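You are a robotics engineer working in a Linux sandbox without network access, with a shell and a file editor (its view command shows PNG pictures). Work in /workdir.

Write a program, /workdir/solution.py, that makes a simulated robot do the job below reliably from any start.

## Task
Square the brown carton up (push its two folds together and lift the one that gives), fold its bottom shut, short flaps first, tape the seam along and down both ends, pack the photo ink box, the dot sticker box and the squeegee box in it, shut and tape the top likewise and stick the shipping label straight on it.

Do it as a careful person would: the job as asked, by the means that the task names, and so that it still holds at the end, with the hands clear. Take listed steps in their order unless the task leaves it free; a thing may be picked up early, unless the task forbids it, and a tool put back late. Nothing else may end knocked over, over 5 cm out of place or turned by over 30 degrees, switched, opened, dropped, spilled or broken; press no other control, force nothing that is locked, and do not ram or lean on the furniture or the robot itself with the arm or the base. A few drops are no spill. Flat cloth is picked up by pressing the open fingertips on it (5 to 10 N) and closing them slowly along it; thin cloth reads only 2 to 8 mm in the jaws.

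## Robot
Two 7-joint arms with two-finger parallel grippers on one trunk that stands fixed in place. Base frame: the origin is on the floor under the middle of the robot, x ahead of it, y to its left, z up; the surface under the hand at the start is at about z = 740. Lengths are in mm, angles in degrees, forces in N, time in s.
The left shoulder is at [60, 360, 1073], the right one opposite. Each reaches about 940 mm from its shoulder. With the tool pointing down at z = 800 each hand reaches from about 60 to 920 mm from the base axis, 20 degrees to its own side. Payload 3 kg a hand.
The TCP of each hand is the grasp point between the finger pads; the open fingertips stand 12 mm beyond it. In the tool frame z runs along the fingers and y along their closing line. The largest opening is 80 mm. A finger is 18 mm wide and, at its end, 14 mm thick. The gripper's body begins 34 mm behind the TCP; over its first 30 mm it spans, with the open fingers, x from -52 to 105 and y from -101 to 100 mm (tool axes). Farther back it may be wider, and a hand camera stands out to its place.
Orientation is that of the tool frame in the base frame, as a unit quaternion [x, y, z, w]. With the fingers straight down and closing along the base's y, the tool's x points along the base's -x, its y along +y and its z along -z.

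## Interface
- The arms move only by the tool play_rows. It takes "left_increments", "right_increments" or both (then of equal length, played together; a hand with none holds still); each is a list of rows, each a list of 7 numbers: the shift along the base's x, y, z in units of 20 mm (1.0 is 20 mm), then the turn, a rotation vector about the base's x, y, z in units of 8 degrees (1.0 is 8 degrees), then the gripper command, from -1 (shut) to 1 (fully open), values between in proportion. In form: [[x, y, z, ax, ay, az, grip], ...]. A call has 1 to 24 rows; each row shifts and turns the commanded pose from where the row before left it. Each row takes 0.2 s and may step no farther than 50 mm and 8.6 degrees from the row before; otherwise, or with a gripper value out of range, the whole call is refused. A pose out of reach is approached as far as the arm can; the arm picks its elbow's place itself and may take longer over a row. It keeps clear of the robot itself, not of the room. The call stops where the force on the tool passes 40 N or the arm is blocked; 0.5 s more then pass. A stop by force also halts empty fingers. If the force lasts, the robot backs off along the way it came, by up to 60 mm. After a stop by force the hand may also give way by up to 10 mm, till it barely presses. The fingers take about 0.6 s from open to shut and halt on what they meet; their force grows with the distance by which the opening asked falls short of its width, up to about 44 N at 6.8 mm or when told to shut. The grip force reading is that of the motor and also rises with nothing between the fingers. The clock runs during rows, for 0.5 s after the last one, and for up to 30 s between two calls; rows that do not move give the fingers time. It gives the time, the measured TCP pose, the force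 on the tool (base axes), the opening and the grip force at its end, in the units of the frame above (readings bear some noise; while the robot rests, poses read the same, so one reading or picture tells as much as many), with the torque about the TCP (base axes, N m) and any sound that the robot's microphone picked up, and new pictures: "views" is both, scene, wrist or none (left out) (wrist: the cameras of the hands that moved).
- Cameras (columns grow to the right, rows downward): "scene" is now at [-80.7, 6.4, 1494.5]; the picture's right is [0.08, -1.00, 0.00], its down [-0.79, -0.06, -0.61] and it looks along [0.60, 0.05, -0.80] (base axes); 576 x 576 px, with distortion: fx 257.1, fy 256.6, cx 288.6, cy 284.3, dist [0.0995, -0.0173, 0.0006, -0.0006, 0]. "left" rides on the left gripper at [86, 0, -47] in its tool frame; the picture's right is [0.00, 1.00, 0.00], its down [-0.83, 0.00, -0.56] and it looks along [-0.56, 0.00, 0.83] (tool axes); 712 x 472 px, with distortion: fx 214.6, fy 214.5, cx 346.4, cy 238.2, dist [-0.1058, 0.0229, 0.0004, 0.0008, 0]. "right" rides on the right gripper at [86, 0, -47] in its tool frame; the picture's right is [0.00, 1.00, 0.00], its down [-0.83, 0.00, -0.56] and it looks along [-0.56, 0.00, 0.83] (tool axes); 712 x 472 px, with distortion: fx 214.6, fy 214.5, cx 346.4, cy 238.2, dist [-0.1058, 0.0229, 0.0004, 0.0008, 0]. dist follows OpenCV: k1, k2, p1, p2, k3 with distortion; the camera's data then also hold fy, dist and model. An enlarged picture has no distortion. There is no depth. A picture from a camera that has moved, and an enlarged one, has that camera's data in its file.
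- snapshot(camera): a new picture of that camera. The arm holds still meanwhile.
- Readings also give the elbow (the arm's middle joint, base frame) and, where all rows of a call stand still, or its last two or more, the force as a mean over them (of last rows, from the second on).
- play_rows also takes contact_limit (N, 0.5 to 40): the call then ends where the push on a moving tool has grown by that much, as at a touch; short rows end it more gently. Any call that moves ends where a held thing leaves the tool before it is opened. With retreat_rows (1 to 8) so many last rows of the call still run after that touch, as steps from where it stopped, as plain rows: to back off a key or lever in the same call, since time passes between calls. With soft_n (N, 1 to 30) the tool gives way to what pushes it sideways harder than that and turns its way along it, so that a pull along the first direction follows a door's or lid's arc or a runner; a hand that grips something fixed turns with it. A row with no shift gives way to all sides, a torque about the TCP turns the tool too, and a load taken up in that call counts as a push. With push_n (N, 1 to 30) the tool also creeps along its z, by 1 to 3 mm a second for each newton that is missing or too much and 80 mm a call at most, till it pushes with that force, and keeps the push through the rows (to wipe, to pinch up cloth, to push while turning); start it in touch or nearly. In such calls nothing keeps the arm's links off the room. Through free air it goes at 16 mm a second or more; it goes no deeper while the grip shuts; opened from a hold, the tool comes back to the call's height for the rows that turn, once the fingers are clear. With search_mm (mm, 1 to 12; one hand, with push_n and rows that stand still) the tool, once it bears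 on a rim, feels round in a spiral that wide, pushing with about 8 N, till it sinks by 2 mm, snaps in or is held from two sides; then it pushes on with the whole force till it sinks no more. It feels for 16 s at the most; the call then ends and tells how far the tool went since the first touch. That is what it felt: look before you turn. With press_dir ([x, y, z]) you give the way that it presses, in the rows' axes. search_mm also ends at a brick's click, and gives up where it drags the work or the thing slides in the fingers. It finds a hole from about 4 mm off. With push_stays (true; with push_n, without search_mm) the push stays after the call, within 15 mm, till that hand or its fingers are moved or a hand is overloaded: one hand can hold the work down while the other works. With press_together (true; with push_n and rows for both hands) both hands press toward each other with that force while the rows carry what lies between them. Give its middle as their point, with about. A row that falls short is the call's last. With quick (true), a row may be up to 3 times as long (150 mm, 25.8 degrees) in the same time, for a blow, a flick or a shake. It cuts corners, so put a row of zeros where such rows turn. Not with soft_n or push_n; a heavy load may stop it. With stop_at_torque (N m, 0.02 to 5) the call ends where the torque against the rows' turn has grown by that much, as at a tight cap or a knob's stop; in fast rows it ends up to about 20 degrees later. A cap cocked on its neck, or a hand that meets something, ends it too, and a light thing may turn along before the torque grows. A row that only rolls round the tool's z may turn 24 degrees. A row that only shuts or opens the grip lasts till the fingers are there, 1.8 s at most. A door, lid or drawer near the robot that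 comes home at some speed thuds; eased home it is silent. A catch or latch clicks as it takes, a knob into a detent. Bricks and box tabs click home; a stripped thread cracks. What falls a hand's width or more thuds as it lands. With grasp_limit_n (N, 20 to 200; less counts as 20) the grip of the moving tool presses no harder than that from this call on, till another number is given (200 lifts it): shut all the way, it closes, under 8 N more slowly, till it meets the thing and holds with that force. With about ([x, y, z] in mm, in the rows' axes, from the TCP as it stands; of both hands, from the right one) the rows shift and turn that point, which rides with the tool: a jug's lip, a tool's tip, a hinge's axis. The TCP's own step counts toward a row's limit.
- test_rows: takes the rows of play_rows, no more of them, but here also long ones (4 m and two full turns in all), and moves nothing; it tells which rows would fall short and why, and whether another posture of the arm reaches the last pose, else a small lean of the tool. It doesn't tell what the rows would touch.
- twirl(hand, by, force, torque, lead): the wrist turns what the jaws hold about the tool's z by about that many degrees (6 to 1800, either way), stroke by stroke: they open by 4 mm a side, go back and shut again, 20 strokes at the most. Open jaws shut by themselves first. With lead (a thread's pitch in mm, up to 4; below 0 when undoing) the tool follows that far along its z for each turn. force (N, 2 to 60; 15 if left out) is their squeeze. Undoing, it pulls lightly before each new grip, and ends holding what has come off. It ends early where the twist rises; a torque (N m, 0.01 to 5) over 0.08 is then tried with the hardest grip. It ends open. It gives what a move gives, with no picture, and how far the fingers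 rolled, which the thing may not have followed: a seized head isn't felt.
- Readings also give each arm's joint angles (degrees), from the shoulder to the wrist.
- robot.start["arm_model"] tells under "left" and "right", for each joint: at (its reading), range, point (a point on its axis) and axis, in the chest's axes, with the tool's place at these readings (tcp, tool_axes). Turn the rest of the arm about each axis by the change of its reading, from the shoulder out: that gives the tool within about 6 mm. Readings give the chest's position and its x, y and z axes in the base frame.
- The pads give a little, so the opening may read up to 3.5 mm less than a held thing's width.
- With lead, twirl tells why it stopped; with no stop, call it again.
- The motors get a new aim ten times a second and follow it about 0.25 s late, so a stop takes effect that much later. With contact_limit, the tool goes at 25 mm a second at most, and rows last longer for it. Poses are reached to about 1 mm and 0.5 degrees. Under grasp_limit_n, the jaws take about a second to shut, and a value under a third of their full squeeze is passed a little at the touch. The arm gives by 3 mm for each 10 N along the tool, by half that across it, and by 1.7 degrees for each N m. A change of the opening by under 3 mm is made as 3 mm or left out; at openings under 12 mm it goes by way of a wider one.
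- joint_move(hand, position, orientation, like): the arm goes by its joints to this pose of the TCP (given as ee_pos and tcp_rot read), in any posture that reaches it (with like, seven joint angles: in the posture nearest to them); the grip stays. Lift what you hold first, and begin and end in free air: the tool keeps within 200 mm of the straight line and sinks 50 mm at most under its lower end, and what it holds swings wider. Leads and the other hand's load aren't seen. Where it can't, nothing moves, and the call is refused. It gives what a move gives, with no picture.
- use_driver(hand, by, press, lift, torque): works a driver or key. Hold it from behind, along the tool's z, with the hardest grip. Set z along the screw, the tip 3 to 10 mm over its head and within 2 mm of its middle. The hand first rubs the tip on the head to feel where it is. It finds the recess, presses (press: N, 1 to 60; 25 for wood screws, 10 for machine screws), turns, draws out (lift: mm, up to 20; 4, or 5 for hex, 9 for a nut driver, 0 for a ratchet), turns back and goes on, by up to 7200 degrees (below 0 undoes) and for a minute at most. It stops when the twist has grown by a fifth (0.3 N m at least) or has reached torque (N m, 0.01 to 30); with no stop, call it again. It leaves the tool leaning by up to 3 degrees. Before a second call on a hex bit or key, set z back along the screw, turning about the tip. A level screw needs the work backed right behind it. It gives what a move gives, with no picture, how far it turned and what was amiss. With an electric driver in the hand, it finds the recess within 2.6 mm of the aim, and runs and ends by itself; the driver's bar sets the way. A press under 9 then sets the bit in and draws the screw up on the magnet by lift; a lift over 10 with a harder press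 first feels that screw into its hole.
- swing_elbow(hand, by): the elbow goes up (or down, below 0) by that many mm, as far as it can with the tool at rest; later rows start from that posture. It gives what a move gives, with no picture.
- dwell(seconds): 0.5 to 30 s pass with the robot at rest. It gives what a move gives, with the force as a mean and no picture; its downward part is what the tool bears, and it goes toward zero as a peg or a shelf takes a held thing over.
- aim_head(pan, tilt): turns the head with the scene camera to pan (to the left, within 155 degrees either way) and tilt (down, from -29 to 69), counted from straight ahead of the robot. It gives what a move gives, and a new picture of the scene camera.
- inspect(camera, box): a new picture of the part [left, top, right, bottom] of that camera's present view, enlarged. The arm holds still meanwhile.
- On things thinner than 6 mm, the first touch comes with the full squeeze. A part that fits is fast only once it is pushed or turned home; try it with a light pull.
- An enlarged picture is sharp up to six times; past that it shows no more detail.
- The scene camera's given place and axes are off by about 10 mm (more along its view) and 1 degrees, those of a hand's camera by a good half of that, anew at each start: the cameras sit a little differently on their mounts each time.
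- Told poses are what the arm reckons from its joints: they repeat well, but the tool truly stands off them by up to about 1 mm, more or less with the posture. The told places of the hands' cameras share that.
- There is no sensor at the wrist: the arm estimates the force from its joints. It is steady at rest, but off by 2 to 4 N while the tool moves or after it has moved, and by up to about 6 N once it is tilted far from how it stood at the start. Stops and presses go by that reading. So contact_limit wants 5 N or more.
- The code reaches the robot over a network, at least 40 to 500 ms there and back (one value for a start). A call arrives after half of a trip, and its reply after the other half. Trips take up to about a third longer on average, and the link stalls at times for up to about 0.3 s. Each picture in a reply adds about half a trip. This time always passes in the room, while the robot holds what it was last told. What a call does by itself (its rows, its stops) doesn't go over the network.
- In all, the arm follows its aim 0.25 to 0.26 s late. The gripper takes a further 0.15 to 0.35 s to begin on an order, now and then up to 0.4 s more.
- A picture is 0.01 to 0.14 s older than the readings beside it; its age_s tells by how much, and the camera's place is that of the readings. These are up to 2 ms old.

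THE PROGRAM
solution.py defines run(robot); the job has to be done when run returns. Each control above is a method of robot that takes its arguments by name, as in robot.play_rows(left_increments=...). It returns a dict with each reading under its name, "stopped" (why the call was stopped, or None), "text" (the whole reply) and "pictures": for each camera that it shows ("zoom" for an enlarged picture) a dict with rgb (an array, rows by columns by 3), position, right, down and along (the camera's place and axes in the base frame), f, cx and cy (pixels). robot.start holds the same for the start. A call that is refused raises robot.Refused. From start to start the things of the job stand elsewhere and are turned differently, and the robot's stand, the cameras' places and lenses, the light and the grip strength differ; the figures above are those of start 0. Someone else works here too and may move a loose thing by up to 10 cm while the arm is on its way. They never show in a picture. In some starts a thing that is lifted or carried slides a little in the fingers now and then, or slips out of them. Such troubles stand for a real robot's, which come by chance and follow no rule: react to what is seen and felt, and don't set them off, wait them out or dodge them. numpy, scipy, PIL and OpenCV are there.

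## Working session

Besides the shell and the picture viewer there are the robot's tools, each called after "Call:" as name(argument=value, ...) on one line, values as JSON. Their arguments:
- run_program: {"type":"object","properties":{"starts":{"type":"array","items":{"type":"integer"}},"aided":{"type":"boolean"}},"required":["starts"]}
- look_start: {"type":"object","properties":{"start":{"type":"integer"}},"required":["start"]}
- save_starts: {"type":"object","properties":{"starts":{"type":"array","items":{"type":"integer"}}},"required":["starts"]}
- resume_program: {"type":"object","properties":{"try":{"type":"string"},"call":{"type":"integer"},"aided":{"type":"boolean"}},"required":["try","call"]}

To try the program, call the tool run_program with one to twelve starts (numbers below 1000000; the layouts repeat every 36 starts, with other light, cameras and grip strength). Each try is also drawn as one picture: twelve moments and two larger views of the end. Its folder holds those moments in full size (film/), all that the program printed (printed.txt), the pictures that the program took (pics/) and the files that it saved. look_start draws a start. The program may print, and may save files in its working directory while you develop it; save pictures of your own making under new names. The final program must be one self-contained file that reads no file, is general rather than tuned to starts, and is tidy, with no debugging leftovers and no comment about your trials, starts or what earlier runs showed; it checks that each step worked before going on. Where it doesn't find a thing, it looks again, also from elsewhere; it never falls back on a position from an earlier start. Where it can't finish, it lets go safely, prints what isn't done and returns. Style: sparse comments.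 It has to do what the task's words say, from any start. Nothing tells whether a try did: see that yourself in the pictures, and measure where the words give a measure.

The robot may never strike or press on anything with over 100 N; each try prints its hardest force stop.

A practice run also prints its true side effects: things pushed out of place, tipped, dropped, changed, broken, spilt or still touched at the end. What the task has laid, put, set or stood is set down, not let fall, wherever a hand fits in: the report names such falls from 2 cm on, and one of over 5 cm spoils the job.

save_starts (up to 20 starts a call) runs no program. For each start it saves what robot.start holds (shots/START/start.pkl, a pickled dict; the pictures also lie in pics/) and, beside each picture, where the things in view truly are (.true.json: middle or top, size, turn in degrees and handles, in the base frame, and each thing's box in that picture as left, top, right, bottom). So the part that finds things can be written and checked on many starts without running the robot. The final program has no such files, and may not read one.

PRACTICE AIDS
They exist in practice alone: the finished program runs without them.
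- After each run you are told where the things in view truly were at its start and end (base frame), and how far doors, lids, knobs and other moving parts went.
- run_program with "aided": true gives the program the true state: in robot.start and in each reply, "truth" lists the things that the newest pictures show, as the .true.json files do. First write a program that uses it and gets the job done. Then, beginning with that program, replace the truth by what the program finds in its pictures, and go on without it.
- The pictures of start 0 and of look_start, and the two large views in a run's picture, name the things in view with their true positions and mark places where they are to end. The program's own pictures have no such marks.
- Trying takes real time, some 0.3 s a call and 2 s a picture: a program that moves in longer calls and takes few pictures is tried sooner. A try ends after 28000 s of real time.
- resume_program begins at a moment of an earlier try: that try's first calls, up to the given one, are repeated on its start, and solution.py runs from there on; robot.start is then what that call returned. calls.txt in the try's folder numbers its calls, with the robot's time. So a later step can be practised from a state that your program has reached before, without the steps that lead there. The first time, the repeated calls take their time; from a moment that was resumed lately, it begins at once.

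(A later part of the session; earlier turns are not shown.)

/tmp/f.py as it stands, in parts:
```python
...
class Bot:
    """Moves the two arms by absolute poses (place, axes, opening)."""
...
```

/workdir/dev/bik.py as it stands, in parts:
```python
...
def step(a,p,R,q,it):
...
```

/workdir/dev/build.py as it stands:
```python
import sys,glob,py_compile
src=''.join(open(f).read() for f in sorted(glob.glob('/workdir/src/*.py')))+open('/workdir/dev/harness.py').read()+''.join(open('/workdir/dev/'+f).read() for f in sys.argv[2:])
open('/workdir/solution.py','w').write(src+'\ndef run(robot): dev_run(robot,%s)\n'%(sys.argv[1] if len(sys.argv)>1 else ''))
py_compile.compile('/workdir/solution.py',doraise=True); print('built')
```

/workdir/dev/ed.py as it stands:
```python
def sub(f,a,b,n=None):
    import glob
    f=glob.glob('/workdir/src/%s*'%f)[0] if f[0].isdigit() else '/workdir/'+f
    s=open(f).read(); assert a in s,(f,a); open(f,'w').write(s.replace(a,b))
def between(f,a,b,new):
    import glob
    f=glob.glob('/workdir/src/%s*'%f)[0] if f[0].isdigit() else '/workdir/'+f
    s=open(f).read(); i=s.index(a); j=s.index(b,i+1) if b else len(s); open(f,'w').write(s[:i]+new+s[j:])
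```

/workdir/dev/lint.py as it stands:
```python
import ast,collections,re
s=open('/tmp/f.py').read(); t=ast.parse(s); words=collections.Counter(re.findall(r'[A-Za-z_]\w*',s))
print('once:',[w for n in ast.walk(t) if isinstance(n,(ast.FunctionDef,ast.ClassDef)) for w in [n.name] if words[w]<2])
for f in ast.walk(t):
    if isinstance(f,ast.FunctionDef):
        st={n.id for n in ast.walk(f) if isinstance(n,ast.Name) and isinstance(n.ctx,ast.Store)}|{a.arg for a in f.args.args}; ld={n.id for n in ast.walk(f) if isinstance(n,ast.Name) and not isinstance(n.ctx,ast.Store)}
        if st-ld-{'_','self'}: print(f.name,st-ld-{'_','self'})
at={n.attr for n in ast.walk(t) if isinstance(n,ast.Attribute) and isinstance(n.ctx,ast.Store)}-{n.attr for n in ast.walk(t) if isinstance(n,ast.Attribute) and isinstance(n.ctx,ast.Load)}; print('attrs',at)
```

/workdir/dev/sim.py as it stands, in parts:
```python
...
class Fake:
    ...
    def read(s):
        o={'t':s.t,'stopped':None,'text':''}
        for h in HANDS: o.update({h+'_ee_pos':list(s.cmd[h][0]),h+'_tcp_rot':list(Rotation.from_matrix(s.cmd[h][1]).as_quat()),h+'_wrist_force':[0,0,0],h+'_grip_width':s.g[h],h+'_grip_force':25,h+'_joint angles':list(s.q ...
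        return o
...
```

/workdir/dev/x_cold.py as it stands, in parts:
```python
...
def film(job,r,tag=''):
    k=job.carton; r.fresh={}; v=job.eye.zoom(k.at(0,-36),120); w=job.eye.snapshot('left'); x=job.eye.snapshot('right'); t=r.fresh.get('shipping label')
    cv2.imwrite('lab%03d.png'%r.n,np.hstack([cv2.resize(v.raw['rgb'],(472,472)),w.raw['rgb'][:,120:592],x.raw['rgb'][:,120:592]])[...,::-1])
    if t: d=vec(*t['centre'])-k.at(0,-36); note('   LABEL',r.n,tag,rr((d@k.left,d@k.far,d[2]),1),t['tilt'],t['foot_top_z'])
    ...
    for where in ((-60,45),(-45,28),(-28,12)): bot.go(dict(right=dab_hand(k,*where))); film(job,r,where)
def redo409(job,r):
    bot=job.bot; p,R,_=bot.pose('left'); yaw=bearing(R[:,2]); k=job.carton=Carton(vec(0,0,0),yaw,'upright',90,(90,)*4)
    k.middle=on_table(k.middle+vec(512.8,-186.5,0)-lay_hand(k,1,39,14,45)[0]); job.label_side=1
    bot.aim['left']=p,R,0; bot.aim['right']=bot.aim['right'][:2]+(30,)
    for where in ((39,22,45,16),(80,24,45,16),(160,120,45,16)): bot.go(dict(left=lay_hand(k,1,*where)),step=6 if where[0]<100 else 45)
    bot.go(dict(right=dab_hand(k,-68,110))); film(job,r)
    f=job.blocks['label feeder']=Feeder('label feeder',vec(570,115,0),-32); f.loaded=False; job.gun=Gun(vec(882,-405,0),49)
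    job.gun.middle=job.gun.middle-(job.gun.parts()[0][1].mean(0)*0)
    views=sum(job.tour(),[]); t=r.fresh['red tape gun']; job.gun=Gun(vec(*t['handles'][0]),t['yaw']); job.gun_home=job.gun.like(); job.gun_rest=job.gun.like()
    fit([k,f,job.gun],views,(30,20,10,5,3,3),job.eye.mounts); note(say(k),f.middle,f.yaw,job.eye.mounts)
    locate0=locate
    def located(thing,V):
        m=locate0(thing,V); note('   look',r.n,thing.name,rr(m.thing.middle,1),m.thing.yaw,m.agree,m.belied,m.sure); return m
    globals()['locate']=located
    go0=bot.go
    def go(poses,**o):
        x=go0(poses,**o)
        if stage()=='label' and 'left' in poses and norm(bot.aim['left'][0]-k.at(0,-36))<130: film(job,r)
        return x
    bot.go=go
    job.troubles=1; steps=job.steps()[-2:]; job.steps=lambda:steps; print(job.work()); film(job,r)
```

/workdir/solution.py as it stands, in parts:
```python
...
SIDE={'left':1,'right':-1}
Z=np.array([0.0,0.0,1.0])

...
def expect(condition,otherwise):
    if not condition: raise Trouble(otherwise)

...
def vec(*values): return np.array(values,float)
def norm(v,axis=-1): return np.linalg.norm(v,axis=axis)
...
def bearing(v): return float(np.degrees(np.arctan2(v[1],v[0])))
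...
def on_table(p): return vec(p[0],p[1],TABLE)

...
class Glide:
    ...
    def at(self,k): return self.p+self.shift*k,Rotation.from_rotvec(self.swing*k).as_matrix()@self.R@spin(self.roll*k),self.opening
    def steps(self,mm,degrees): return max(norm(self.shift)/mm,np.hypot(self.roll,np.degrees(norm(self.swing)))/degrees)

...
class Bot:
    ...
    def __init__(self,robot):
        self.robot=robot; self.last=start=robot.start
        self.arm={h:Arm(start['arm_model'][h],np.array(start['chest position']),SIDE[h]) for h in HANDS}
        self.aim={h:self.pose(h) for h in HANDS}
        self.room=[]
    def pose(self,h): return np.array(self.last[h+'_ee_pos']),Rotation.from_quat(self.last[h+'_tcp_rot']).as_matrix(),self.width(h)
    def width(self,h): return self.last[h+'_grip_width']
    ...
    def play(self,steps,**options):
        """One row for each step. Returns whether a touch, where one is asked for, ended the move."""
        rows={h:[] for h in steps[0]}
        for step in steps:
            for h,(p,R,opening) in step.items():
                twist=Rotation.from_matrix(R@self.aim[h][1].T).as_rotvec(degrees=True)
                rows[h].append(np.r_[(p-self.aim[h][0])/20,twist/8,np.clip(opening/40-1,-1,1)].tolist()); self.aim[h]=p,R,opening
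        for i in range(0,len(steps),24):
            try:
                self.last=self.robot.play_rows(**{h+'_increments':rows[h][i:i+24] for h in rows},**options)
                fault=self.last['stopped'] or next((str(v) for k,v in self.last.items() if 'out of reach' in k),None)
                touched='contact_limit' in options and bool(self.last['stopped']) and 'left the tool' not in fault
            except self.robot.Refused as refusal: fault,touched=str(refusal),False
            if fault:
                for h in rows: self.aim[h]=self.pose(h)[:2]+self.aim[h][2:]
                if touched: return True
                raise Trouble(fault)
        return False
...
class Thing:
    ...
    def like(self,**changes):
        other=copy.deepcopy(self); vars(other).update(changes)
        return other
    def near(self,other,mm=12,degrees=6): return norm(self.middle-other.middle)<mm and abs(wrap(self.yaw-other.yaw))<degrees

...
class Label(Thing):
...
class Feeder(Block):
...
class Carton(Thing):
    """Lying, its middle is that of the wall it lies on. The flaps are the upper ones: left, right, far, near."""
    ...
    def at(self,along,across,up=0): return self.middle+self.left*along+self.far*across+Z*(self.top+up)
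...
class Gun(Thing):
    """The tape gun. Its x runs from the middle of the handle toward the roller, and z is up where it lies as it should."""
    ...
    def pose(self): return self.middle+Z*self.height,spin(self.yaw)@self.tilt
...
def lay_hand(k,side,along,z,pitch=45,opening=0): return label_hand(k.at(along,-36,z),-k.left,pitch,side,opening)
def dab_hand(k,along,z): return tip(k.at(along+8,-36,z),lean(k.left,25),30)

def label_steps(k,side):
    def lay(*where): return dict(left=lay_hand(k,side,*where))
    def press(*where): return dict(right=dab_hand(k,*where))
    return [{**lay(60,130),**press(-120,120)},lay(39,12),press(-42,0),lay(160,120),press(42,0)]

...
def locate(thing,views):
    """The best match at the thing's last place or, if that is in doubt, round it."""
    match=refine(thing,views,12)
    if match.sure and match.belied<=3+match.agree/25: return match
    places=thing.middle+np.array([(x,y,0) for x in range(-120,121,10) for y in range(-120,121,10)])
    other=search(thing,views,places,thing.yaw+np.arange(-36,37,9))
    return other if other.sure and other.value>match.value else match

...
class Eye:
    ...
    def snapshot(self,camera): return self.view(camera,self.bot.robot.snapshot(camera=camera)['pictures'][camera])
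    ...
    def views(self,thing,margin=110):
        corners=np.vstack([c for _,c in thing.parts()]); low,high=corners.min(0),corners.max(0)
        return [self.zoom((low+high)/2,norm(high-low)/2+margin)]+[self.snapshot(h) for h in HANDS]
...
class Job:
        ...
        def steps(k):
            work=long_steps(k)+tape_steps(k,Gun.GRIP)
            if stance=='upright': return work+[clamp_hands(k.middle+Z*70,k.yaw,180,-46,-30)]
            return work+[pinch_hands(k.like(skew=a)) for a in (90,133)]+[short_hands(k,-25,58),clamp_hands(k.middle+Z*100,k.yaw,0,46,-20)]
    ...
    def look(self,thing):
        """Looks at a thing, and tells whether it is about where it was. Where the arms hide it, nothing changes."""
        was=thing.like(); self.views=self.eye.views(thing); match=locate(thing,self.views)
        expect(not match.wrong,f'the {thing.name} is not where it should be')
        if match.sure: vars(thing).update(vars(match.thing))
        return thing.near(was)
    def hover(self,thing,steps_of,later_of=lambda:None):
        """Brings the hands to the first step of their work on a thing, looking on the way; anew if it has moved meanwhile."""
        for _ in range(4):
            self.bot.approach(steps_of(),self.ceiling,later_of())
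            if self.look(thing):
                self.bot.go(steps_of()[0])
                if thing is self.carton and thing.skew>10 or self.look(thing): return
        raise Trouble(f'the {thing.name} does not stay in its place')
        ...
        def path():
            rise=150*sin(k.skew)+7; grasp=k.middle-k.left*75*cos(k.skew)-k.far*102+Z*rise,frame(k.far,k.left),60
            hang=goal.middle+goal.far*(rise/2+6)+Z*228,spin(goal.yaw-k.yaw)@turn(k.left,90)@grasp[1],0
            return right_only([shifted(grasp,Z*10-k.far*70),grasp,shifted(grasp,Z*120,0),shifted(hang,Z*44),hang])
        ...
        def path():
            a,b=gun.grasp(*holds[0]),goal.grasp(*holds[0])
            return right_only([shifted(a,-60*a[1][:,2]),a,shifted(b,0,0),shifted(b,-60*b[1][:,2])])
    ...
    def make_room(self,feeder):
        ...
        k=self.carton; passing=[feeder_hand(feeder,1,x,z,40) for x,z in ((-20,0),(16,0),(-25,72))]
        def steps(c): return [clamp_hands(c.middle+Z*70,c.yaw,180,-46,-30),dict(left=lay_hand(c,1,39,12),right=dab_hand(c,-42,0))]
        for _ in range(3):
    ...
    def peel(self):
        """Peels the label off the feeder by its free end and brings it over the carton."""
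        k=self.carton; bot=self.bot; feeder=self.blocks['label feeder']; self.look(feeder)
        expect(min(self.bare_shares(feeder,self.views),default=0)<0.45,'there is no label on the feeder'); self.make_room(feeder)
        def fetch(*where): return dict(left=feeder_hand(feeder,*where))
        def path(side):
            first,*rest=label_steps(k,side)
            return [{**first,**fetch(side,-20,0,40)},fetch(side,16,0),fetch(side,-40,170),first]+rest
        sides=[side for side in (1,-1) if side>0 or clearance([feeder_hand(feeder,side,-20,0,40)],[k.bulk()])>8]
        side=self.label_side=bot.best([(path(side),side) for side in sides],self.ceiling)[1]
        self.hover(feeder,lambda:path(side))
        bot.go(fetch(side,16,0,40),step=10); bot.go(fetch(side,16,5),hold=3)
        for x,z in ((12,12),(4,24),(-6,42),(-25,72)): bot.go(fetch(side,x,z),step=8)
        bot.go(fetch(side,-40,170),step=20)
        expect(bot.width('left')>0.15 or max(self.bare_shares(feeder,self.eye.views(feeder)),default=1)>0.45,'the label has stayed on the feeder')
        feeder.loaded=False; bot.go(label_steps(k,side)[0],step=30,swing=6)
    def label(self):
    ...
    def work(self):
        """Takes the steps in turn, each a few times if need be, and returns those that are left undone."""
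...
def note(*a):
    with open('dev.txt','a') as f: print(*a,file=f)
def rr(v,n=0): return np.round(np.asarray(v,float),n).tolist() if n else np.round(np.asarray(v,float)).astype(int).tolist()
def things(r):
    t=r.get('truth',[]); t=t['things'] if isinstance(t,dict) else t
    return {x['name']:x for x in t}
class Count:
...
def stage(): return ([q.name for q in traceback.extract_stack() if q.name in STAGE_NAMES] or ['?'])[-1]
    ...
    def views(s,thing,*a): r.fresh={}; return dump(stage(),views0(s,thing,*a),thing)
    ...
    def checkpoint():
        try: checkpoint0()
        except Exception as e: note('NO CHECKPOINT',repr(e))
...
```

```bash
cd /workdir && cut -c1-170 runs/090_start409/dev.txt | head -60; python3 - <<'EOF'
import glob,cv2,numpy as np
f=sorted(glob.glob('/workdir/runs/090_start409/lab*.png'))
print(f[:9])
T=[cv2.resize(cv2.imread(x)[:,:944],None,fx=0.75,fy=0.75,interpolation=cv2.INTER_AREA) for x in f[:8]]
cv2.imwrite('/workdir/pics/m.png',np.vstack([np.hstack(T[i:i+2]) for i in range(0,8,2)]))
EOF
```

```text
505 play t752 l[513, -185, 872] e[-0.1, 1.2, -3.3] F[0, 0, 1] M[0.13, -0.04, 0.19] w16.4 q[-9, 66, 60, 103, -108, 17, -42]  
506 play t755 l[496, -149, 875] e[-0.2, 0.3, -2.5] F[0, -2, 1] M[0.33, -0.03, 0.22] w16.4 q[-15, 63, 61, 110, -114, 17, -36]  
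507 play t756 l[464, -75, 970] e[-0.6, 1.0, -3.0] F[-1, 0, -1] M[-0.04, -0.04, 0.18] w16.4 q[-33, 45, 72, 129, -100, 11, -41]  
508 play t758 r[558, -289, 966] e[0.1, 0.3, -3.3] F[-1, 2, -1] M[-0.16, -0.17, -0.12] w30.4 q[-75, 24, 78, 129, 0, 55, -109]  
   LABEL 511  [141.0, -0.2, 75.2] 55 [874.0, 966.0]
512 join t761 tour:882 l[436, -55, 983] e[-0.4, -0.2, -0.2] F[0, 0, -3] M[0.14, -0.01, 0.11] w16.4 q[-4, 12, 64, 132, -86, 58, -22]  
513 join t764 tour:882 l[420, 390, 1160] e[-0.4, 0.1, 0.3] F[1, 1, 1] M[-0.04, 0.15, -0.01] w16.4 q[-25, -48, 16, 150, 15, 62, -7]  
514 join t767 tour:882 r[480, -520, 1060] e[0.2, 0.0, 0.3] F[0, 1, 1] M[-0.14, 0.0, -0.03] w30.4 q[-72, -28, 46, 141, 33, 57, -72]  
515 play t768 tour:882 l[420, 390, 1160] e[0.0, 0.2, -0.4] F[1, 1, 1] M[-0.17, 0.17, 0.06] w79.8 q[-25, -48, 17, 150, 14, 62, -7] r[480, -520, 1059] e[0.5, 0.0, -0.6] F[-
520 play t773 tour:889 l[471, -81, 983] e[0.4, 0.3, -0.5] F[1, 3, 2] M[-0.34, 0.28, 0.06] w79.8 q[5, 32, 53, 100, -32, 77, -12] r[480, -520, 1060] e[0.4, -0.3, -0.5] F[0,
521 play t774 tour:889 l[471, -81, 983] e[0.4, 0.4, -0.5] F[1, 3, 2] M[-0.34, 0.27, 0.05] w79.8 q[4, 32, 53, 100, -32, 76, -12]  
523 play t778 tour:889 l[507, -196, 983] e[0.2, 1.2, -0.3] F[0, 2, 2] M[-0.07, 0.22, -0.02] w79.8 q[24, 47, 38, 70, -15, 78, 63] r[480, -520, 1060] e[0.4, -0.1, -0.5] F[1
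524 play t778 tour:889 l[507, -196, 984] e[0.2, 0.9, -0.1] F[0, 2, 1] M[-0.06, 0.17, -0.01] w79.8 q[24, 47, 38, 70, -15, 78, 63]  
526 play t783 tour:889 l[420, 391, 1160] e[-0.3, 1.1, -0.3] F[1, -2, 0] M[0.17, 0.31, -0.1] w79.8 q[-14, -46, 8, 150, 6, 61, 0] r[572, -256, 984] e[-0.1, 0.3, 0.2] F[0, 1
527 play t784 tour:889 r[572, -256, 984] e[-0.2, -0.1, 0.1] F[0, 1, -1] M[-0.12, 0.13, 0.11] w80.0 q[-86, -18, 99, 128, 5, 50, -85]  
529 play t788 tour:889 l[420, 391, 1160] e[-0.1, 1.1, -0.4] F[0, 0, 0] M[-0.01, 0.16, -0.09] w79.8 q[-14, -46, 8, 150, 5, 61, 0] r[633, -330, 984] e[0.4, 0.7, -0.2] F[0, 
530 play t789 tour:889 r[633, -330, 984] e[0.6, 0.6, -0.2] F[0, 1, -2] M[-0.24, 0.02, 0.05] w80.0 q[-117, -40, 108, 105, 34, 78, -30]  
upr [566.4, -213.4] yaw-66.4 sk93 [90, 90, 87, 89] [569.75192308 115.34678026 740.        ] -32.0747249618493 {'scene': array([-3.30965493,  9.83559947, -0.50434579, -0.1
       -0.89759073]), 'left': array([-0.29959046, -1.20297679,  7.89606243, -0.15303369, -0.4457495 ,
       -0.80927157]), 'right': array([ 4.86625056, -2.51754079,  2.46026405, -0.47749626, -0.25980727,
       -0.08960972])}
532 play t791 let_go:1417 l[420, 391, 1160] e[-0.1, 1.0, -0.4] F[0, 0, 0] M[-0.01, 0.16, -0.08] w79.8 q[-14, -46, 8, 150, 5, 61, 0]  
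533 play t792 let_go:1417 r[633, -330, 984] e[0.6, 0.6, -0.1] F[-1, 1, -2] M[-0.25, 0.01, 0.05] w80.0 q[-117, -40, 108, 105, 34, 78, -30]  
534 play t795 tour:882 l[420, 391, 1160] e[0.0, 0.9, -0.5] F[0, 0, 1] M[-0.03, 0.16, 0.05] w79.8 q[-14, -46, 8, 150, 5, 61, 0] r[480, -519, 1060] e[-0.5, 0.7, -0.2] F[0, 
535 play t796 tour:882 l[420, 391, 1160] e[-0.1, 1.0, -0.4] F[0, 0, 1] M[-0.03, 0.14, 0.05] w79.8 q[-14, -46, 8, 150, 5, 61, 0] r[480, -520, 1060] e[-0.3, 0.5, -0.1] F[0,
540 join t802 label:1367 l[411, -125, 995] e[-0.2, 0.0, 0.0] F[0, 0, -1] M[-0.14, 0.11, 0.0] w79.8 q[7, 19, 61, 125, -86, 62, -24]  
541 join t803 label:1367 l[506, -165, 983] e[-0.0, -0.4, -0.0] F[-2, 1, 0] M[-0.07, -0.1, 0.24] w79.8 q[-17, 52, 68, 112, -88, 17, -52]  
542 play t807 label:1367 r[580, -334, 979] e[0.4, 0.8, -0.1] F[-1, 2, 1] M[-0.24, -0.23, -0.08] w29.6 q[-65, 18, 64, 122, 8, 61, -119]  
   look 545 carton [565.1, -212.6, 740.0] -65.86155972956769 278 0.0 True
546 play t809 label:1367 l[505, -164, 984] e[0.5, 0.3, 0.3] F[-1, 0, 1] M[0.09, 0.02, 0.18] w0.0 q[-17, 51, 67, 113, -90, 16, -50] r[581, -333, 980] e[0.4, 1.3, 0.1] F[0,
547 play t811 label:1368 l[520, -200, 953] e[0.1, 0.6, 0.5] F[-1, 0, 2] M[0.15, 0.04, 0.17] w0.0 q[-8, 58, 61, 103, -105, 13, -39]  
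   LABEL 550  [172.4, 34.2, -104.8] 180 [740.0, 741.0]
551 play t814 label:1368 l[526, -212, 930] e[0.3, 0.1, -0.2] F[-1, 0, 2] M[0.25, 0.06, 0.26] w0.0 q[-6, 62, 60, 99, -108, 14, -38]  
   LABEL 554  [172.4, 34.2, -104.8] 180 [740.0, 741.0]
555 play t815 label:1368 l[523, -206, 919] e[0.2, -0.0, 0.4] F[-2, -2, 2] M[0.3, -0.02, 0.34] w0.0 q[-6, 63, 60, 100, -111, 13, -36]  
   LABEL 558  [172.4, 34.2, -104.8] 180 [740.0, 741.0]
559 play t818 label:1368 l[518, -194, 897] e[0.1, 0.8, -0.2] F[1, 1, 1] M[-0.05, 0.22, 0.03] w0.0 q[-8, 64, 60, 101, -118, 13, -31]  
   LABEL 562  [172.4, 34.2, -104.8] 180 [740.0, 741.0]
563 play t820 label:1368 l[514, -186, 878] e[0.6, 0.3, 0.3] F[0, 1, 2] M[-0.01, 0.21, 0.06] w0.0 q[-8, 64, 58, 102, -117, 14, -32]  
   LABEL 566  [172.4, 34.2, -104.8] 180 [740.0, 741.0]
567 play t822 label:1369 r[546, -254, 890] e[0.6, 1.3, 0.1] F[0, 1, 0] M[-0.23, -0.08, -0.04] w29.6 q[-54, 24, 60, 133, 4, 43, -112]  
568 play t824 label:1369 r[543, -249, 859] e[0.9, 0.8, 4.0] F[-5, 1, 13] M[-0.16, -0.22, -0.15] w29.8 q[-50, 28, 55, 133, 1, 39, -110]  
569 play t825 label:1370 l[513, -184, 880] e[-0.3, 0.7, -0.0] F[0, -1, 2] M[0.17, 0.1, 0.14] w16.0 q[-8, 64, 57, 102, -115, 13, -33]  
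   LABEL 572  [172.4, 34.2, -104.8] 180 [740.0, 741.0]
573 play t828 label:1370 l[497, -146, 877] e[0.5, 0.6, -0.6] F[1, 0, 0] M[0.0, 0.15, 0.14] w16.0 q[-13, 60, 58, 110, -117, 14, -30]  
   LABEL 576  [172.4, 34.2, -104.8] 180 [740.0, 741.0]
577 play t831 label:1370 l[464, -73, 972] e[0.2, 0.2, -0.7] F[0, 0, 0] M[0.06, 0.01, 0.05] w16.0 q[-30, 39, 67, 128, -103, 5, -34]  
578 play t832 label:1372 r[543, -249, 871] e[0.6, 0.9, -0.1] F[0, 1, 0] M[-0.12, -0.1, -0.06] w29.6 q[-51, 27, 57, 133, 2, 40, -111]  
579 play t833 label:1372 r[536, -232, 872] e[0.3, 1.6, 0.1] F[0, 1, 0] M[-0.13, -0.06, -0.1] w29.6 q[-50, 26, 58, 135, 3, 39, -110]  
580 play t835 label:1372 r[536, -232, 859] e[0.3, 1.4, 4.0] F[-3, 2, 10] M[-0.18, 0.05, -0.07] w29.6 q[-49, 28, 56, 135, 1, 37, -109]  
581 play t836 label:1372 r[536, -232, 872] e[0.4, 1.5, 0.3] F[0, 0, 0] M[-0.11, -0.12, -0.22] w29.6 q[-50, 26, 58, 135, 3, 39, -110]  
582 play t837 label:1372 r[528, -216, 872] e[0.5, 1.1, 0.5] F[-1, 1, 0] M[-0.15, -0.15, -0.04] w29.6 q[-50, 26, 59, 136, 4, 38, -108]  
583 play t839 label:1372 r[529, -216, 859] e[0.8, 1.2, 3.8] F[-3, 1, 10] M[-0.07, -0.01, 0.02] w29.6 q[-48, 27, 57, 136, 2, 36, -108]  
584 play t840 label:1372 r[529, -216, 872] e[0.8, 1.0, 0.9] F[0, 1, 1] M[-0.19, 0.04, 0.02] w29.6 q[-50, 26, 59, 136, 4, 38, -108]  
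585 play t841 label:1372 r[521, -200, 872] e[0.5, 1.2, 0.6] F[0, 1, 1] M[-0.06, -0.25, -0.06] w29.6 q[-48, 25, 60, 137, 4, 36, -107]  
586 play t842 label:1372 r[521, -200, 859] e[0.6, 1.0, 3.9] F[-3, 0, 11] M[-0.12, -0.1, -0.05] w29.6 q[-46, 27, 58, 137, 3, 35, -106]  
587 play t844 label:1372 r[521, -200, 872] e[0.7, 0.9, 0.7] F[0, 1, 0] M[-0.04, -0.06, -0.04] w29.6 q[-48, 25, 60, 137, 4, 36, -107]  
588 play t845 label:1372 r[515, -185, 872] e[0.7, 1.5, 0.7] F[-1, 0, 0] M[-0.06, -0.28, -0.13] w29.6 q[-47, 25, 61, 138, 5, 35, -106]  
589 play t846 label:1372 r[515, -185, 859] e[0.9, 1.1, 3.7] F[-3, 1, 11] M[-0.2, -0.07, -0.04] w29.6 q[-45, 27, 58, 137, 3, 34, -105]  
590 play t848 label:1372 r[515, -185, 872] e[0.8, 1.2, 0.7] F[1, 2, 0] M[-0.18, -0.07, -0.07] w29.6 q[-47, 25, 61, 138, 5, 35, -106]  
['/workdir/runs/090_start409/lab511.png', '/workdir/runs/090_start409/lab550.png', '/workdir/runs/090_start409/lab554.png', '/workdir/runs/090_start409/lab558.png', '/workdir/runs/090_start409/lab562.png', '/workdir/runs/090_start409/lab566.png', '/workdir/runs/090_start409/lab572.png', '/workdir/runs/090_start409/lab576.png', '/workdir/runs/090_start409/lab621.png']
```

```bash
cd /workdir && grep -A3 "^upr" runs/090_start409/dev.txt | head -5; python3 - <<'EOF'
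import sys; sys.path.insert(0,'dev')
from ed import *
between('70','        feeder.loaded=False; bot.go(label_steps',None,'''        feeder.loaded=False; bot.kept_shut={'left'}; bot.go(label_steps(k,side)[0],step=30,swing=6); self.look(k)
    def lay_label(self):
        """Lays the label along the near top flap, far end first, and pins it while the fingers let go. They shut again, in case it comes along."""
        k=self.carton; bot=self.bot
        def lay(*where): return dict(left=lay_hand(k,self.label_side,*where))
        def press(*where): return dict(right=dab_hand(k,*where))
        for where in ((20,100,40),(8,78,40),(14,66,40),(26,45,40),(36,25,42)): bot.go(lay(*where),step=8)
        bot.go(press(-34,30)); bot.go(press(-28,-4),step=6)
        bot.kept_shut=set(); bot.go(lay(38,27,43,16),hold=2); bot.go(lay(80,24,45,16),step=6)
        bot.kept_shut={'left'}; bot.go(lay(160,120))
        for last,along in zip((-28,-10,8,26,42),(-10,8,26,42,-43)):
            bot.go(press(last,12)); bot.go(press(along,12)); bot.go(press(along,-4),step=6)
        bot.go(press(-43,20)); bot.go(press(-68,110)); self.look(k)
    def label(self):
        k=self.carton
        for _ in range(2):
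            if self.blocks['label feeder'].loaded: self.peel()
            else: self.hover(k,lambda:label_steps(k,self.label_side))
            self.lay_label(); label=Label(k.at(0,-36),k.yaw+90); match=locate(label,self.eye.views(label,60))
            if match.sure: self.bot.kept_shut=set(); break
        expect(match.sure and match.thing.near(label,25,6),'the label is not straight on the carton')
''')
sub('10',"        self.room=[]\n","        self.room=[]; self.kept_shut=set()\n")
sub('10',"            for h,(p,R,opening) in step.items():\n","            for h,(p,R,opening) in step.items():\n                if h in self.kept_shut: opening=0\n")
s=open('dev/x_cold.py').read()
s=s[:s.index('def redo409')]+'''def redo409(job,r):
    bot=job.bot; p,R,_=bot.pose('left'); yaw=bearing(R[:,2]); k=job.carton=Carton(vec(0,0,0),yaw,'upright',90,(90,)*4)
    k.middle=on_table(k.middle+vec(512.8,-186.5,0)-lay_hand(k,1,39,14,45)[0]); job.label_side=1
    bot.aim['left']=p-Z*3,R,0; bot.aim['right']=bot.aim['right'][0]-Z*3,bot.aim['right'][1],30
    for where in ((39,22,45,16),(80,24,45,16),(160,120,45,0)): bot.go(dict(left=lay_hand(k,1,*where)),step=6 if where[0]<100 else 45)
    bot.kept_shut={'left'}; bot.go(dict(right=dab_hand(k,-68,110))); film(job,r)
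    f=job.blocks['label feeder']=Feeder('label feeder',vec(570,115,0),-32); f.loaded=False; job.gun=Gun(vec(882,-405,0),49)
    for c,m in MOUNTS409.items(): job.eye.mounts[c][:]=m
    t=things(r.snapshot(camera='scene'))['red tape gun']; job.gun=Gun(vec(*t['handles'][0]),t['yaw']); job.gun_home=job.gun.like(); job.gun_rest=job.gun.like()
    locate0=locate
    def located(thing,V):
        m=locate0(thing,V); note('   look',r.n,thing.name,rr(m.thing.middle,1),m.thing.yaw,m.agree,m.belied,m.sure); return m
    globals()['locate']=located
    go0=bot.go
    def go(poses,**o):
        x=go0(poses,**o)
        if stage()=='label' and 'left' in poses and norm(bot.aim['left'][0]-k.at(0,-36))<130: film(job,r)
        return x
    bot.go=go
    job.troubles=1; steps=job.steps()[-2:]; job.steps=lambda:steps; print(job.work()); film(job,r)
'''
import re
t=open('runs/090_start409/dev.txt').read(); t=t[t.index("{'scene'"):]; t=t[:t.index('}')+1].replace('array','np.array')
open('dev/x_cold.py','w').write(s+'MOUNTS409='+t+'\n')
EOF
python3 dev/build.py "" x_cold.py && echo "def run(robot): cold(robot,409,504,redo409)" >> solution.py
```

```text
upr [566.4, -213.4] yaw-66.4 sk93 [90, 90, 87, 89] [569.75192308 115.34678026 740.        ] -32.0747249618493 {'scene': array([-3.30965493,  9.83559947, -0.50434579, -0.15195249, -0.2671178 ,
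       -0.89759073]), 'left': array([-0.29959046, -1.20297679,  7.89606243, -0.15303369, -0.4457495 ,
       -0.80927157]), 'right': array([ 4.86625056, -2.51754079,  2.46026405, -0.47749626, -0.25980727,
       -0.08960972])}
built
```

Call:
resume_program(try="085_start409", call=504, aided=true)

```text
start 409: the program ran to its end; ended at 831 s after 85 calls; force stops 0; side effects: none; picture: runs/091_start409/film.png
truly, at the start (base frame, mm): brown carton middle [574.0, -197.0, 742.0], turned -32.0 degrees; photo ink box middle [353.0, -72.0, 761.0], turned -25.0 degrees; brown carton inside top [550.0, -235.0, 818.0], turned -32.0 degrees; dot sticker box middle [478.0, 19.0, 759.0], turned 85.0 degrees; squeegee box middle [673.0, -3.0, 752.0], turned -132.0 degrees; shipping label middle [556.0, 93.0, 815.0], turned -32.0 degrees; label feeder middle [570.0, 115.0, 777.0], turned -32.0 degrees; brown carton left bottom flap middle [503.0, -253.0, 748.0], turned to 0.0 degrees (shut 90.0, open 0.0); brown carton front bottom flap middle [527.0, -272.0, 742.0], turned to 0.0 degrees (shut 90.0, open 0.0); brown carton left top flap middle [593.0, -109.0, 748.0], turned to 0.0 degrees (shut 90.0, open 0.0); brown carton back bottom flap middle [654.0, -351.0, 751.0], turned to 0.0 degrees (shut 90.0, open 0.0); brown carton front top flap middle [621.0, -121.0, 742.0], turned to 0.0 degrees (shut 90.0, open 0.0); brown carton left wall middle [548.0, -181.0, 748.0], turned to 2.0 degrees (shut 90.0, open 0.0); brown carton back wall middle [701.0, -276.0, 751.0], turned to 178.0 degrees (shut 90.0, open 0.0); brown carton back top flap middle [748.0, -200.0, 751.0], turned to 0.0 degrees (shut 90.0, open 0.0)
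truly, at the end (base frame, mm): brown carton middle [634.0, -177.0, 792.0], turned -67.0 degrees; shipping label middle [533.0, -234.0, 845.0], turned -156.0 degrees; brown carton right top flap middle [591.0, -274.0, 839.0], turned to 89.9 degrees (shut 90.0, open 0.0); brown carton back top flap middle [531.0, -229.0, 843.0], turned to 90.2 degrees (shut 90.0, open 0.0); brown carton front top flap middle [599.0, -192.0, 843.0], turned to 90.2 degrees (shut 90.0, open 0.0); brown carton left top flap middle [539.0, -147.0, 839.0], turned to 89.9 degrees (shut 90.0, open 0.0); brown carton right wall middle [607.0, -309.0, 792.0], turned to 87.4 degrees (shut 90.0, open 0.0); brown carton left wall middle [522.0, -113.0, 792.0], turned to 87.4 degrees (shut 90.0, open 0.0); brown carton back wall middle [496.0, -244.0, 792.0], turned to 92.6 degrees (shut 90.0, open 0.0); brown carton back bottom flap middle [531.0, -229.0, 742.0], turned to 90.0 degrees (shut 90.0, open 0.0); label feeder middle [570.0, 115.0, 777.0], turned -32.0 degrees; red tape gun middle [882.0, -405.0, 769.0], turned 49.0 degrees
truly, parts that move: brown carton left bottom flap turns from 90 (shut) to 0 (open) degrees: 0 at the start, 0 to 0 on the way, 0 at the end; brown carton front bottom flap turns from 90 (shut) to 0 (open) degrees: 0 at the start, 0 to 0 on the way, 0 at the end; brown carton left top flap turns from 90 (shut) to 0 (open) degrees: 0 at the start, 0 to 89.9 on the way, 89.9 at the end; brown carton back bottom flap turns from 90 (shut) to 0 (open) degrees: 0 at the start, 0 to 90 on the way, 90 at the end; brown carton front top flap turns from 90 (shut) to 0 (open) degrees: 0 at the start, 0 to 90.3 on the way, 90.2 at the end; brown carton left wall turns from 90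 (shut) to 0 (open) degrees: 2 at the start, 2 to 87.4 on the way, 87.4 at the end; brown carton back wall turns from 90 (shut) to 0 (open) degrees: 178 at the start, 92.6 to 178 on the way, 92.6 at the end; brown carton back top flap turns from 90 (shut) to 0 (open) degrees: 0 at the start, 0 to 90.2 on the way, 90.2 at the end
[]
```

```bash
cd /workdir && cut -c1-130 runs/091_start409/dev.txt | grep -A1 -E "LABEL|look|label:" | grep -v '^--' | head -48; python3 - <<'EOF'
import glob,cv2,numpy as np
f=sorted(glob.glob('/workdir/runs/091_start409/lab*.png'))
print(len(f))
T=[cv2.resize(cv2.imread(x)[:,:944],None,fx=0.75,fy=0.75,interpolation=cv2.INTER_AREA) for x in f[-6:]]
cv2.imwrite('/workdir/pics/m.png',np.vstack([np.hstack(T[i:i+2]) for i in range(0,6,2)]))
EOF
```

```text
   LABEL 511  [132.3, -2.9, 80.2] 55 [879.0, 971.0]
513 play t759 let_go:1423 l[463, -76, 973] e[-1.0, 0.1, -0.1] F[0, 1, 0] M[0.08, 0.16, 0.18] w0.2 q[-34, 45, 72, 129, -100, 11, -4
523 join t776 label:1378 l[420, -111, 1007] e[-0.3, -0.2, 0.1] F[1, 1, -1] M[-0.12, -0.02, -0.12] w0.2 q[2, 18, 64, 124, -82, 63, 
524 join t778 label:1378 l[506, -165, 983] e[0.1, 0.3, 0.1] F[-1, 1, -1] M[-0.2, 0.07, 0.09] w0.2 q[-17, 52, 67, 112, -89, 17, -52
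525 play t782 label:1378 r[580, -335, 980] e[-0.4, 0.3, 0.1] F[0, 1, 0] M[-0.15, -0.12, -0.04] w29.6 q[-58, 14, 57, 122, 12, 61, -
   look 528 carton [565.0, -212.5, 740.0] -66.0518229985918 285 0.0 True
529 play t783 label:1378 l[504, -165, 984] e[-0.1, -0.4, 0.3] F[1, -1, 0] M[0.08, 0.18, -0.07] w0.2 q[-17, 52, 67, 113, -90, 16, -
530 play t785 label:1379 l[520, -201, 952] e[0.2, -0.5, 0.0] F[-2, 1, 1] M[0.27, 0.04, 0.21] w0.2 q[-8, 58, 61, 103, -104, 13, -40
   LABEL 533  [-13.4, -1.6, 62.2] 51 [864.0, 949.0]
534 play t788 label:1379 l[525, -212, 930] e[0.0, -0.4, -0.3] F[0, -1, 2] M[0.19, 0.15, 0.28] w0.2 q[-6, 62, 60, 99, -107, 14, -40
   LABEL 537  [-26.4, -1.9, 41.2] 49 [845.0, 927.0]
538 play t790 label:1379 l[522, -207, 918] e[-0.2, -0.7, -0.1] F[0, -1, 1] M[0.15, 0.07, 0.28] w0.2 q[-6, 63, 60, 100, -110, 13, -
   LABEL 541  [-26.4, -1.9, 35.2] 39 [845.0, 915.0]
542 play t792 label:1379 l[518, -195, 897] e[-0.2, -0.2, -0.5] F[0, 2, 2] M[0.09, 0.21, 0.09] w0.2 q[-8, 65, 59, 101, -117, 13, -3
   LABEL 545  [-20.1, -1.3, 24.2] 25 [845.0, 894.0]
546 play t794 label:1379 l[514, -187, 878] e[-0.0, -1.2, 0.1] F[1, -1, 3] M[0.2, 0.07, -0.03] w0.2 q[-8, 65, 58, 102, -117, 13, -3
   LABEL 549  [-12.5, -1.2, 15.2] 4 [845.0, 875.0]
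550 play t796 label:1379 r[545, -255, 890] e[0.2, 0.3, 0.6] F[0, 1, 2] M[-0.11, -0.14, -0.03] w29.6 q[-49, 21, 55, 133, 10, 43, -1
551 play t799 label:1379 r[543, -250, 860] e[0.7, -0.2, 4.7] F[-2, 0, 13] M[-0.3, 0.08, -0.13] w29.8 q[-45, 25, 51, 133, 6, 39, -1
552 play t800 label:1379 l[513, -185, 880] e[-0.2, -0.5, -0.0] F[0, 0, 0] M[0.18, 0.04, -0.07] w16.4 q[-8, 64, 57, 102, -114, 13, 
   LABEL 555  [-8.9, -1.8, 12.2] 14 [845.0, 869.0]
556 play t803 label:1379 l[496, -146, 877] e[-0.5, -0.3, -0.1] F[0, -2, 0] M[0.34, 0.09, 0.14] w16.4 q[-13, 60, 59, 110, -116, 14,
   LABEL 559  [-8.0, -1.4, 4.2] 9 [845.0, 854.0]
560 play t805 label:1379 l[463, -73, 972] e[-0.4, -0.2, -0.9] F[1, 0, 0] M[0.06, 0.09, -0.04] w0.0 q[-30, 38, 67, 128, -102, 4, -3
561 play t806 label:1379 r[542, -249, 871] e[0.2, 1.0, -0.0] F[-1, 2, 0] M[-0.23, -0.2, -0.13] w29.6 q[-47, 24, 53, 134, 8, 40, -1
562 play t807 label:1379 r[535, -233, 871] e[-0.0, 0.6, -0.0] F[-1, 1, 0] M[0.01, -0.12, -0.26] w29.6 q[-46, 23, 54, 135, 9, 39, -
563 play t809 label:1379 r[535, -233, 860] e[0.3, 0.5, 4.5] F[-4, 1, 12] M[-0.17, -0.13, -0.15] w30.0 q[-44, 25, 52, 135, 7, 38, -
564 play t810 label:1379 r[535, -233, 872] e[0.1, 0.5, 0.6] F[0, 2, -1] M[-0.13, -0.17, -0.12] w29.6 q[-46, 23, 54, 135, 9, 39, -1
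565 play t811 label:1379 r[527, -216, 872] e[-0.3, 0.6, 0.3] F[0, 1, 0] M[-0.05, -0.12, -0.03] w29.6 q[-45, 22, 55, 136, 10, 38, -
566 play t813 label:1379 r[528, -217, 860] e[-0.0, 0.2, 4.4] F[-4, 1, 12] M[-0.21, -0.14, -0.07] w30.0 q[-43, 24, 53, 136, 8, 36, 
567 play t814 label:1379 r[527, -217, 872] e[-0.2, 0.2, 0.5] F[0, 1, 0] M[-0.06, 0.0, -0.11] w29.6 q[-45, 22, 55, 136, 10, 38, -11
568 play t815 label:1379 r[520, -200, 872] e[0.1, 0.6, 0.4] F[-1, 1, 1] M[-0.04, -0.25, -0.13] w29.6 q[-44, 22, 56, 137, 10, 36, -
569 play t817 label:1379 r[521, -200, 860] e[0.3, 1.0, 4.4] F[-4, 1, 13] M[-0.16, -0.12, -0.16] w29.8 q[-42, 24, 54, 137, 8, 35, -
570 play t818 label:1379 r[520, -200, 872] e[0.2, 0.5, 0.7] F[-1, 1, 0] M[-0.12, -0.09, -0.16] w29.6 q[-44, 22, 56, 137, 10, 36, -
571 play t819 label:1379 r[514, -186, 872] e[0.3, 0.3, 0.7] F[0, 2, 0] M[-0.16, -0.03, -0.01] w29.6 q[-43, 22, 57, 138, 11, 35, -1
572 play t821 label:1379 r[514, -186, 860] e[0.5, 0.4, 4.6] F[-3, 2, 10] M[-0.24, 0.02, -0.07] w30.0 q[-41, 24, 55, 138, 9, 34, -1
573 play t822 label:1379 r[514, -186, 872] e[0.2, 0.3, 1.0] F[1, 1, 0] M[-0.14, 0.01, -0.1] w29.6 q[-43, 22, 57, 138, 11, 35, -110
574 play t824 label:1379 r[548, -263, 873] e[-0.6, 1.0, 1.2] F[-1, 2, 0] M[-0.22, -0.1, -0.12] w29.6 q[-48, 24, 52, 133, 7, 41, -1
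575 play t825 label:1379 r[548, -262, 860] e[-0.4, 1.5, 4.5] F[-3, 2, 10] M[-0.24, -0.03, 0.0] w29.8 q[-46, 26, 51, 132, 6, 40, -1
576 play t826 label:1379 r[548, -262, 881] e[-0.7, 1.3, 1.4] F[-1, 2, 0] M[-0.1, -0.23, -0.05] w29.6 q[-48, 22, 54, 133, 8, 42, -1
577 play t828 label:1379 r[558, -285, 970] e[-0.4, 1.5, 0.9] F[-1, 1, 0] M[-0.18, -0.19, -0.16] w29.6 q[-57, 10, 60, 128, 17, 57, 
   look 580 carton [564.6, -209.9, 740.0] -66.22186861484207 387 0.0 True
   look 583 label [533.5, -235.1, 844.8] 23.601761300293795 175 0.0 True
   look 586 tape gun [832.4, -485.9, 740.0] 47.513639818636065 66 0.0 True
   LABEL 589  [-9.3, -2.6, 0.2] 0 [845.0, 845.0]
9
```

View /workdir/pics/m.png

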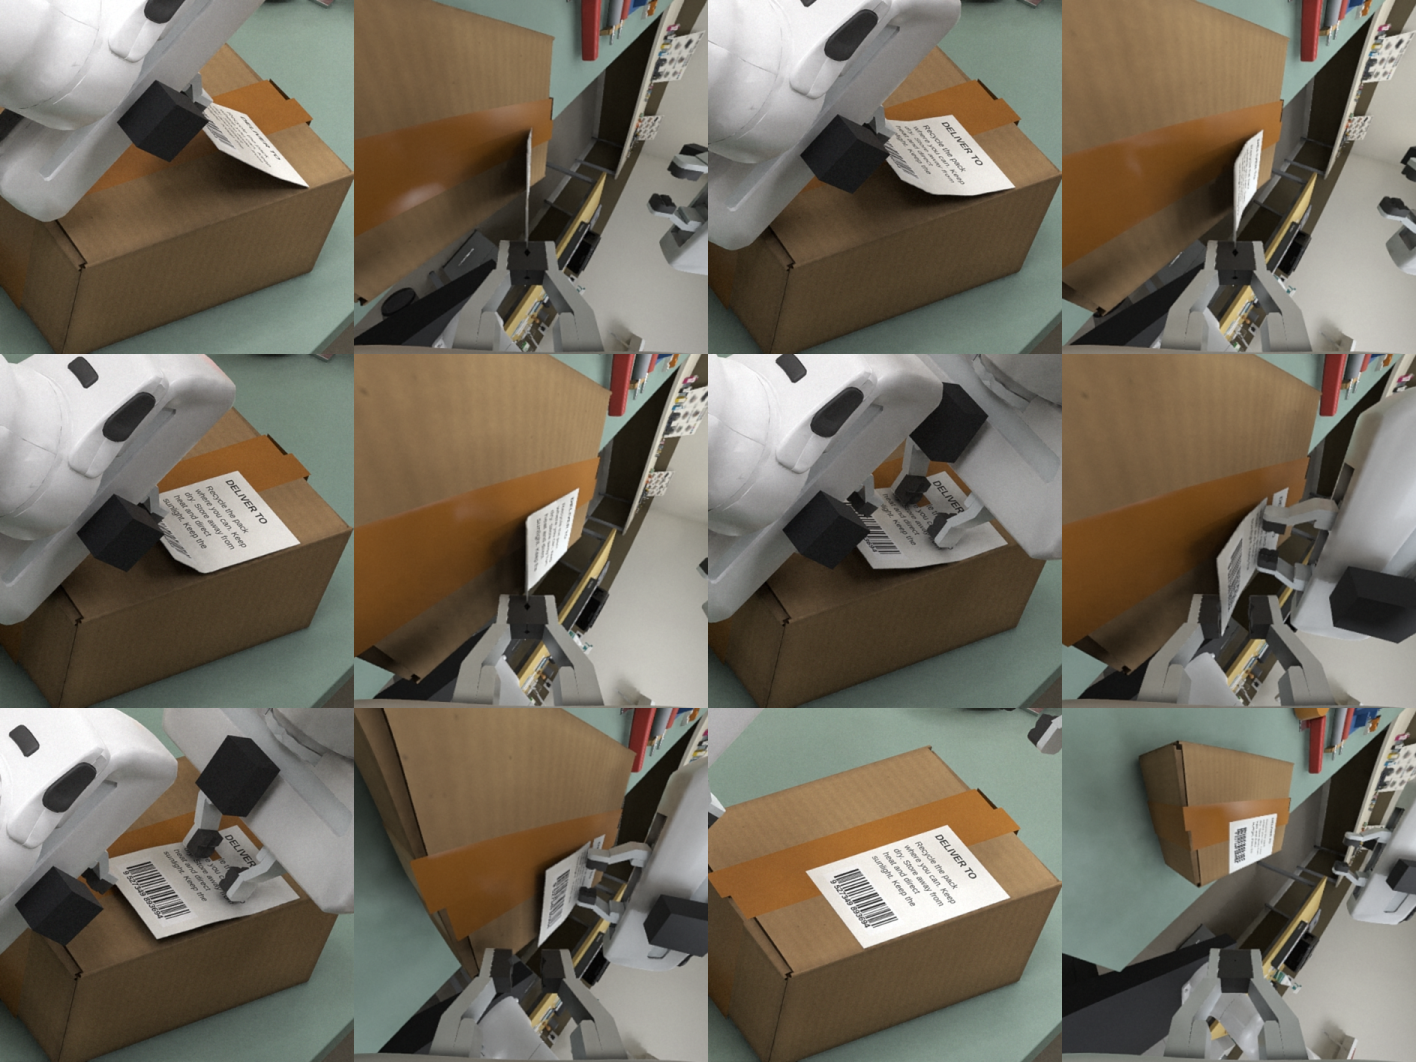

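```bash
cd /workdir && export OMP_NUM_THREADS=1 OPENBLAS_NUM_THREADS=1 && python3 - <<'EOF'
import sys; sys.path.insert(0,'dev')
from ed import *
sub('70',"(26,45,40),(36,25,42)):","(26,45,40),(36,27,42)):")
sub('70',"bot.go(lay(38,27,43,16),hold=2)","bot.go(lay(38,28,43,16),hold=2)")
sub('30',"lay(39,12),press(-42,0)","lay(38,22),press(-42,0)")
sub('70',"dict(left=lay_hand(c,1,39,12),right=dab_hand(c,-42,0))","dict(left=lay_hand(c,1,38,22),right=dab_hand(c,-42,0))")
sub('70',"    def label(self):\n","    def label(self):\n        \"\"\"Takes the label and lays it, a second time if it did not stay.\"\"\"\n")
EOF
python3 dev/final.py /tmp/f.py && python3 dev/lint.py; python3 dev/final.py && sed -n '/    def peel/,/# --- The order/p' solution.py; timeout 500 python3 dev/sim.py 13 | tail -5
```

```text
2513 lines 114381 chars
once: []
scan {'score'}
attrs set()
2513 lines 114381 chars
    def peel(self):
        """Peels the label off the feeder by its free end and brings it over the carton."""
        k = self.carton
        bot = self.bot
        feeder = self.blocks['label feeder']
        self.look(feeder)
        expect(min(self.bare_shares(feeder, self.views), default=0) < 0.45, 'there is no label on the feeder')
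        self.make_room(feeder)

        def fetch(*where):
            return dict(left=feeder_hand(feeder, *where))

        def path(side):
            first, *rest = label_steps(k, side)
            return [{**first, **fetch(side, -20, 0, 40)}, fetch(side, 16, 0), fetch(side, -40, 170), first] + rest

        sides = [side
                 for side in (1, -1) if side > 0 or clearance([feeder_hand(feeder, side, -20, 0, 40)], [k.bulk()]) > 8]
        side = self.label_side = bot.best([(path(side), side) for side in sides], self.ceiling)[1]
        self.hover(feeder, lambda: path(side))
        bot.go(fetch(side, 16, 0, 40), step=10)
        bot.go(fetch(side, 16, 5), hold=3)
        for x, z in ((12, 12), (4, 24), (-6, 42), (-25, 72)):
            bot.go(fetch(side, x, z), step=8)
        bot.go(fetch(side, -40, 170), step=20)
        expect(bot.width('left') > 0.15 or max(self.bare_shares(feeder, self.eye.views(feeder)), default=1) > 0.45,
               'the label has stayed on the feeder')
        feeder.loaded = False
        bot.kept_shut = {'left'}
        bot.go(label_steps(k, side)[0], step=30, swing=6)
        self.look(k)

    def lay_label(self):
        """Lays the label along the near top flap, far end first, and pins it while the fingers let go. They shut
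        again, in case it comes along.
        """
        k = self.carton
        bot = self.bot

        def lay(*where):
            return dict(left=lay_hand(k, self.label_side, *where))

        def press(*where):
            return dict(right=dab_hand(k, *where))

        for where in ((20, 100, 40), (8, 78, 40), (14, 66, 40), (26, 45, 40), (36, 27, 42)):
            bot.go(lay(*where), step=8)
        bot.go(press(-34, 30))
        bot.go(press(-28, -4), step=6)
        bot.kept_shut = set()
        bot.go(lay(38, 28, 43, 16), hold=2)
        bot.go(lay(80, 24, 45, 16), step=6)
        bot.kept_shut = {'left'}
        bot.go(lay(160, 120))
        for last, along in zip((-28, -10, 8, 26, 42), (-10, 8, 26, 42, -43)):
            bot.go(press(last, 12))
            bot.go(press(along, 12))
            bot.go(press(along, -4), step=6)
        bot.go(press(-43, 20))
        bot.go(press(-68, 110))
        self.look(k)

    def label(self):
        """Takes the label and lays it, a second time if it did not stay."""
        k = self.carton
        for _ in range(2):
            if self.blocks['label feeder'].loaded:
                self.peel()
            else:
                self.hover(k, lambda: label_steps(k, self.label_side))
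            self.lay_label()
            label = Label(k.at(0, -36), k.yaw + 90)
            match = locate(label, self.eye.views(label, 60))
            if match.sure:
                self.bot.kept_shut = set()
                break
        expect(match.sure and match.thing.near(label, 25, 6), 'the label is not straight on the carton')

    # --- The order of the work ---
tape[16 m18 g42 e0 rtable69 j1] t614 cpu1.4 [-30, 66, 77, 100, -26, 65, -84] [-90, 75, 107, 147, -118, 45, -123]
park_gun[20 m21 g99 e0 rtable25 j2] t634 cpu0.6 [-30, 66, 77, 100, -26, 65, -84] [-46, 63, 48, 76, -20, 42, -59]
check_tape[20 m32 g99 e0 99 j0] t639 cpu0.9 [-20, 26, 61, 127, -30, 29, -7] [-69, 41, 69, 114, -27, 60, -99]
label[18 m20 g31 e0 llab9 j0] t708 cpu2.5 [-8, 25, 43, 120, -115, -12, -12] [-81, 37, 86, 130, -16, 56, -96]
return_gun[ m99 g99 e0 99 j0] t708 cpu0.0 [-8, 25, 43, 120, -115, -12, -12] [-81, 37, 86, 130, -16, 56, -96]
```

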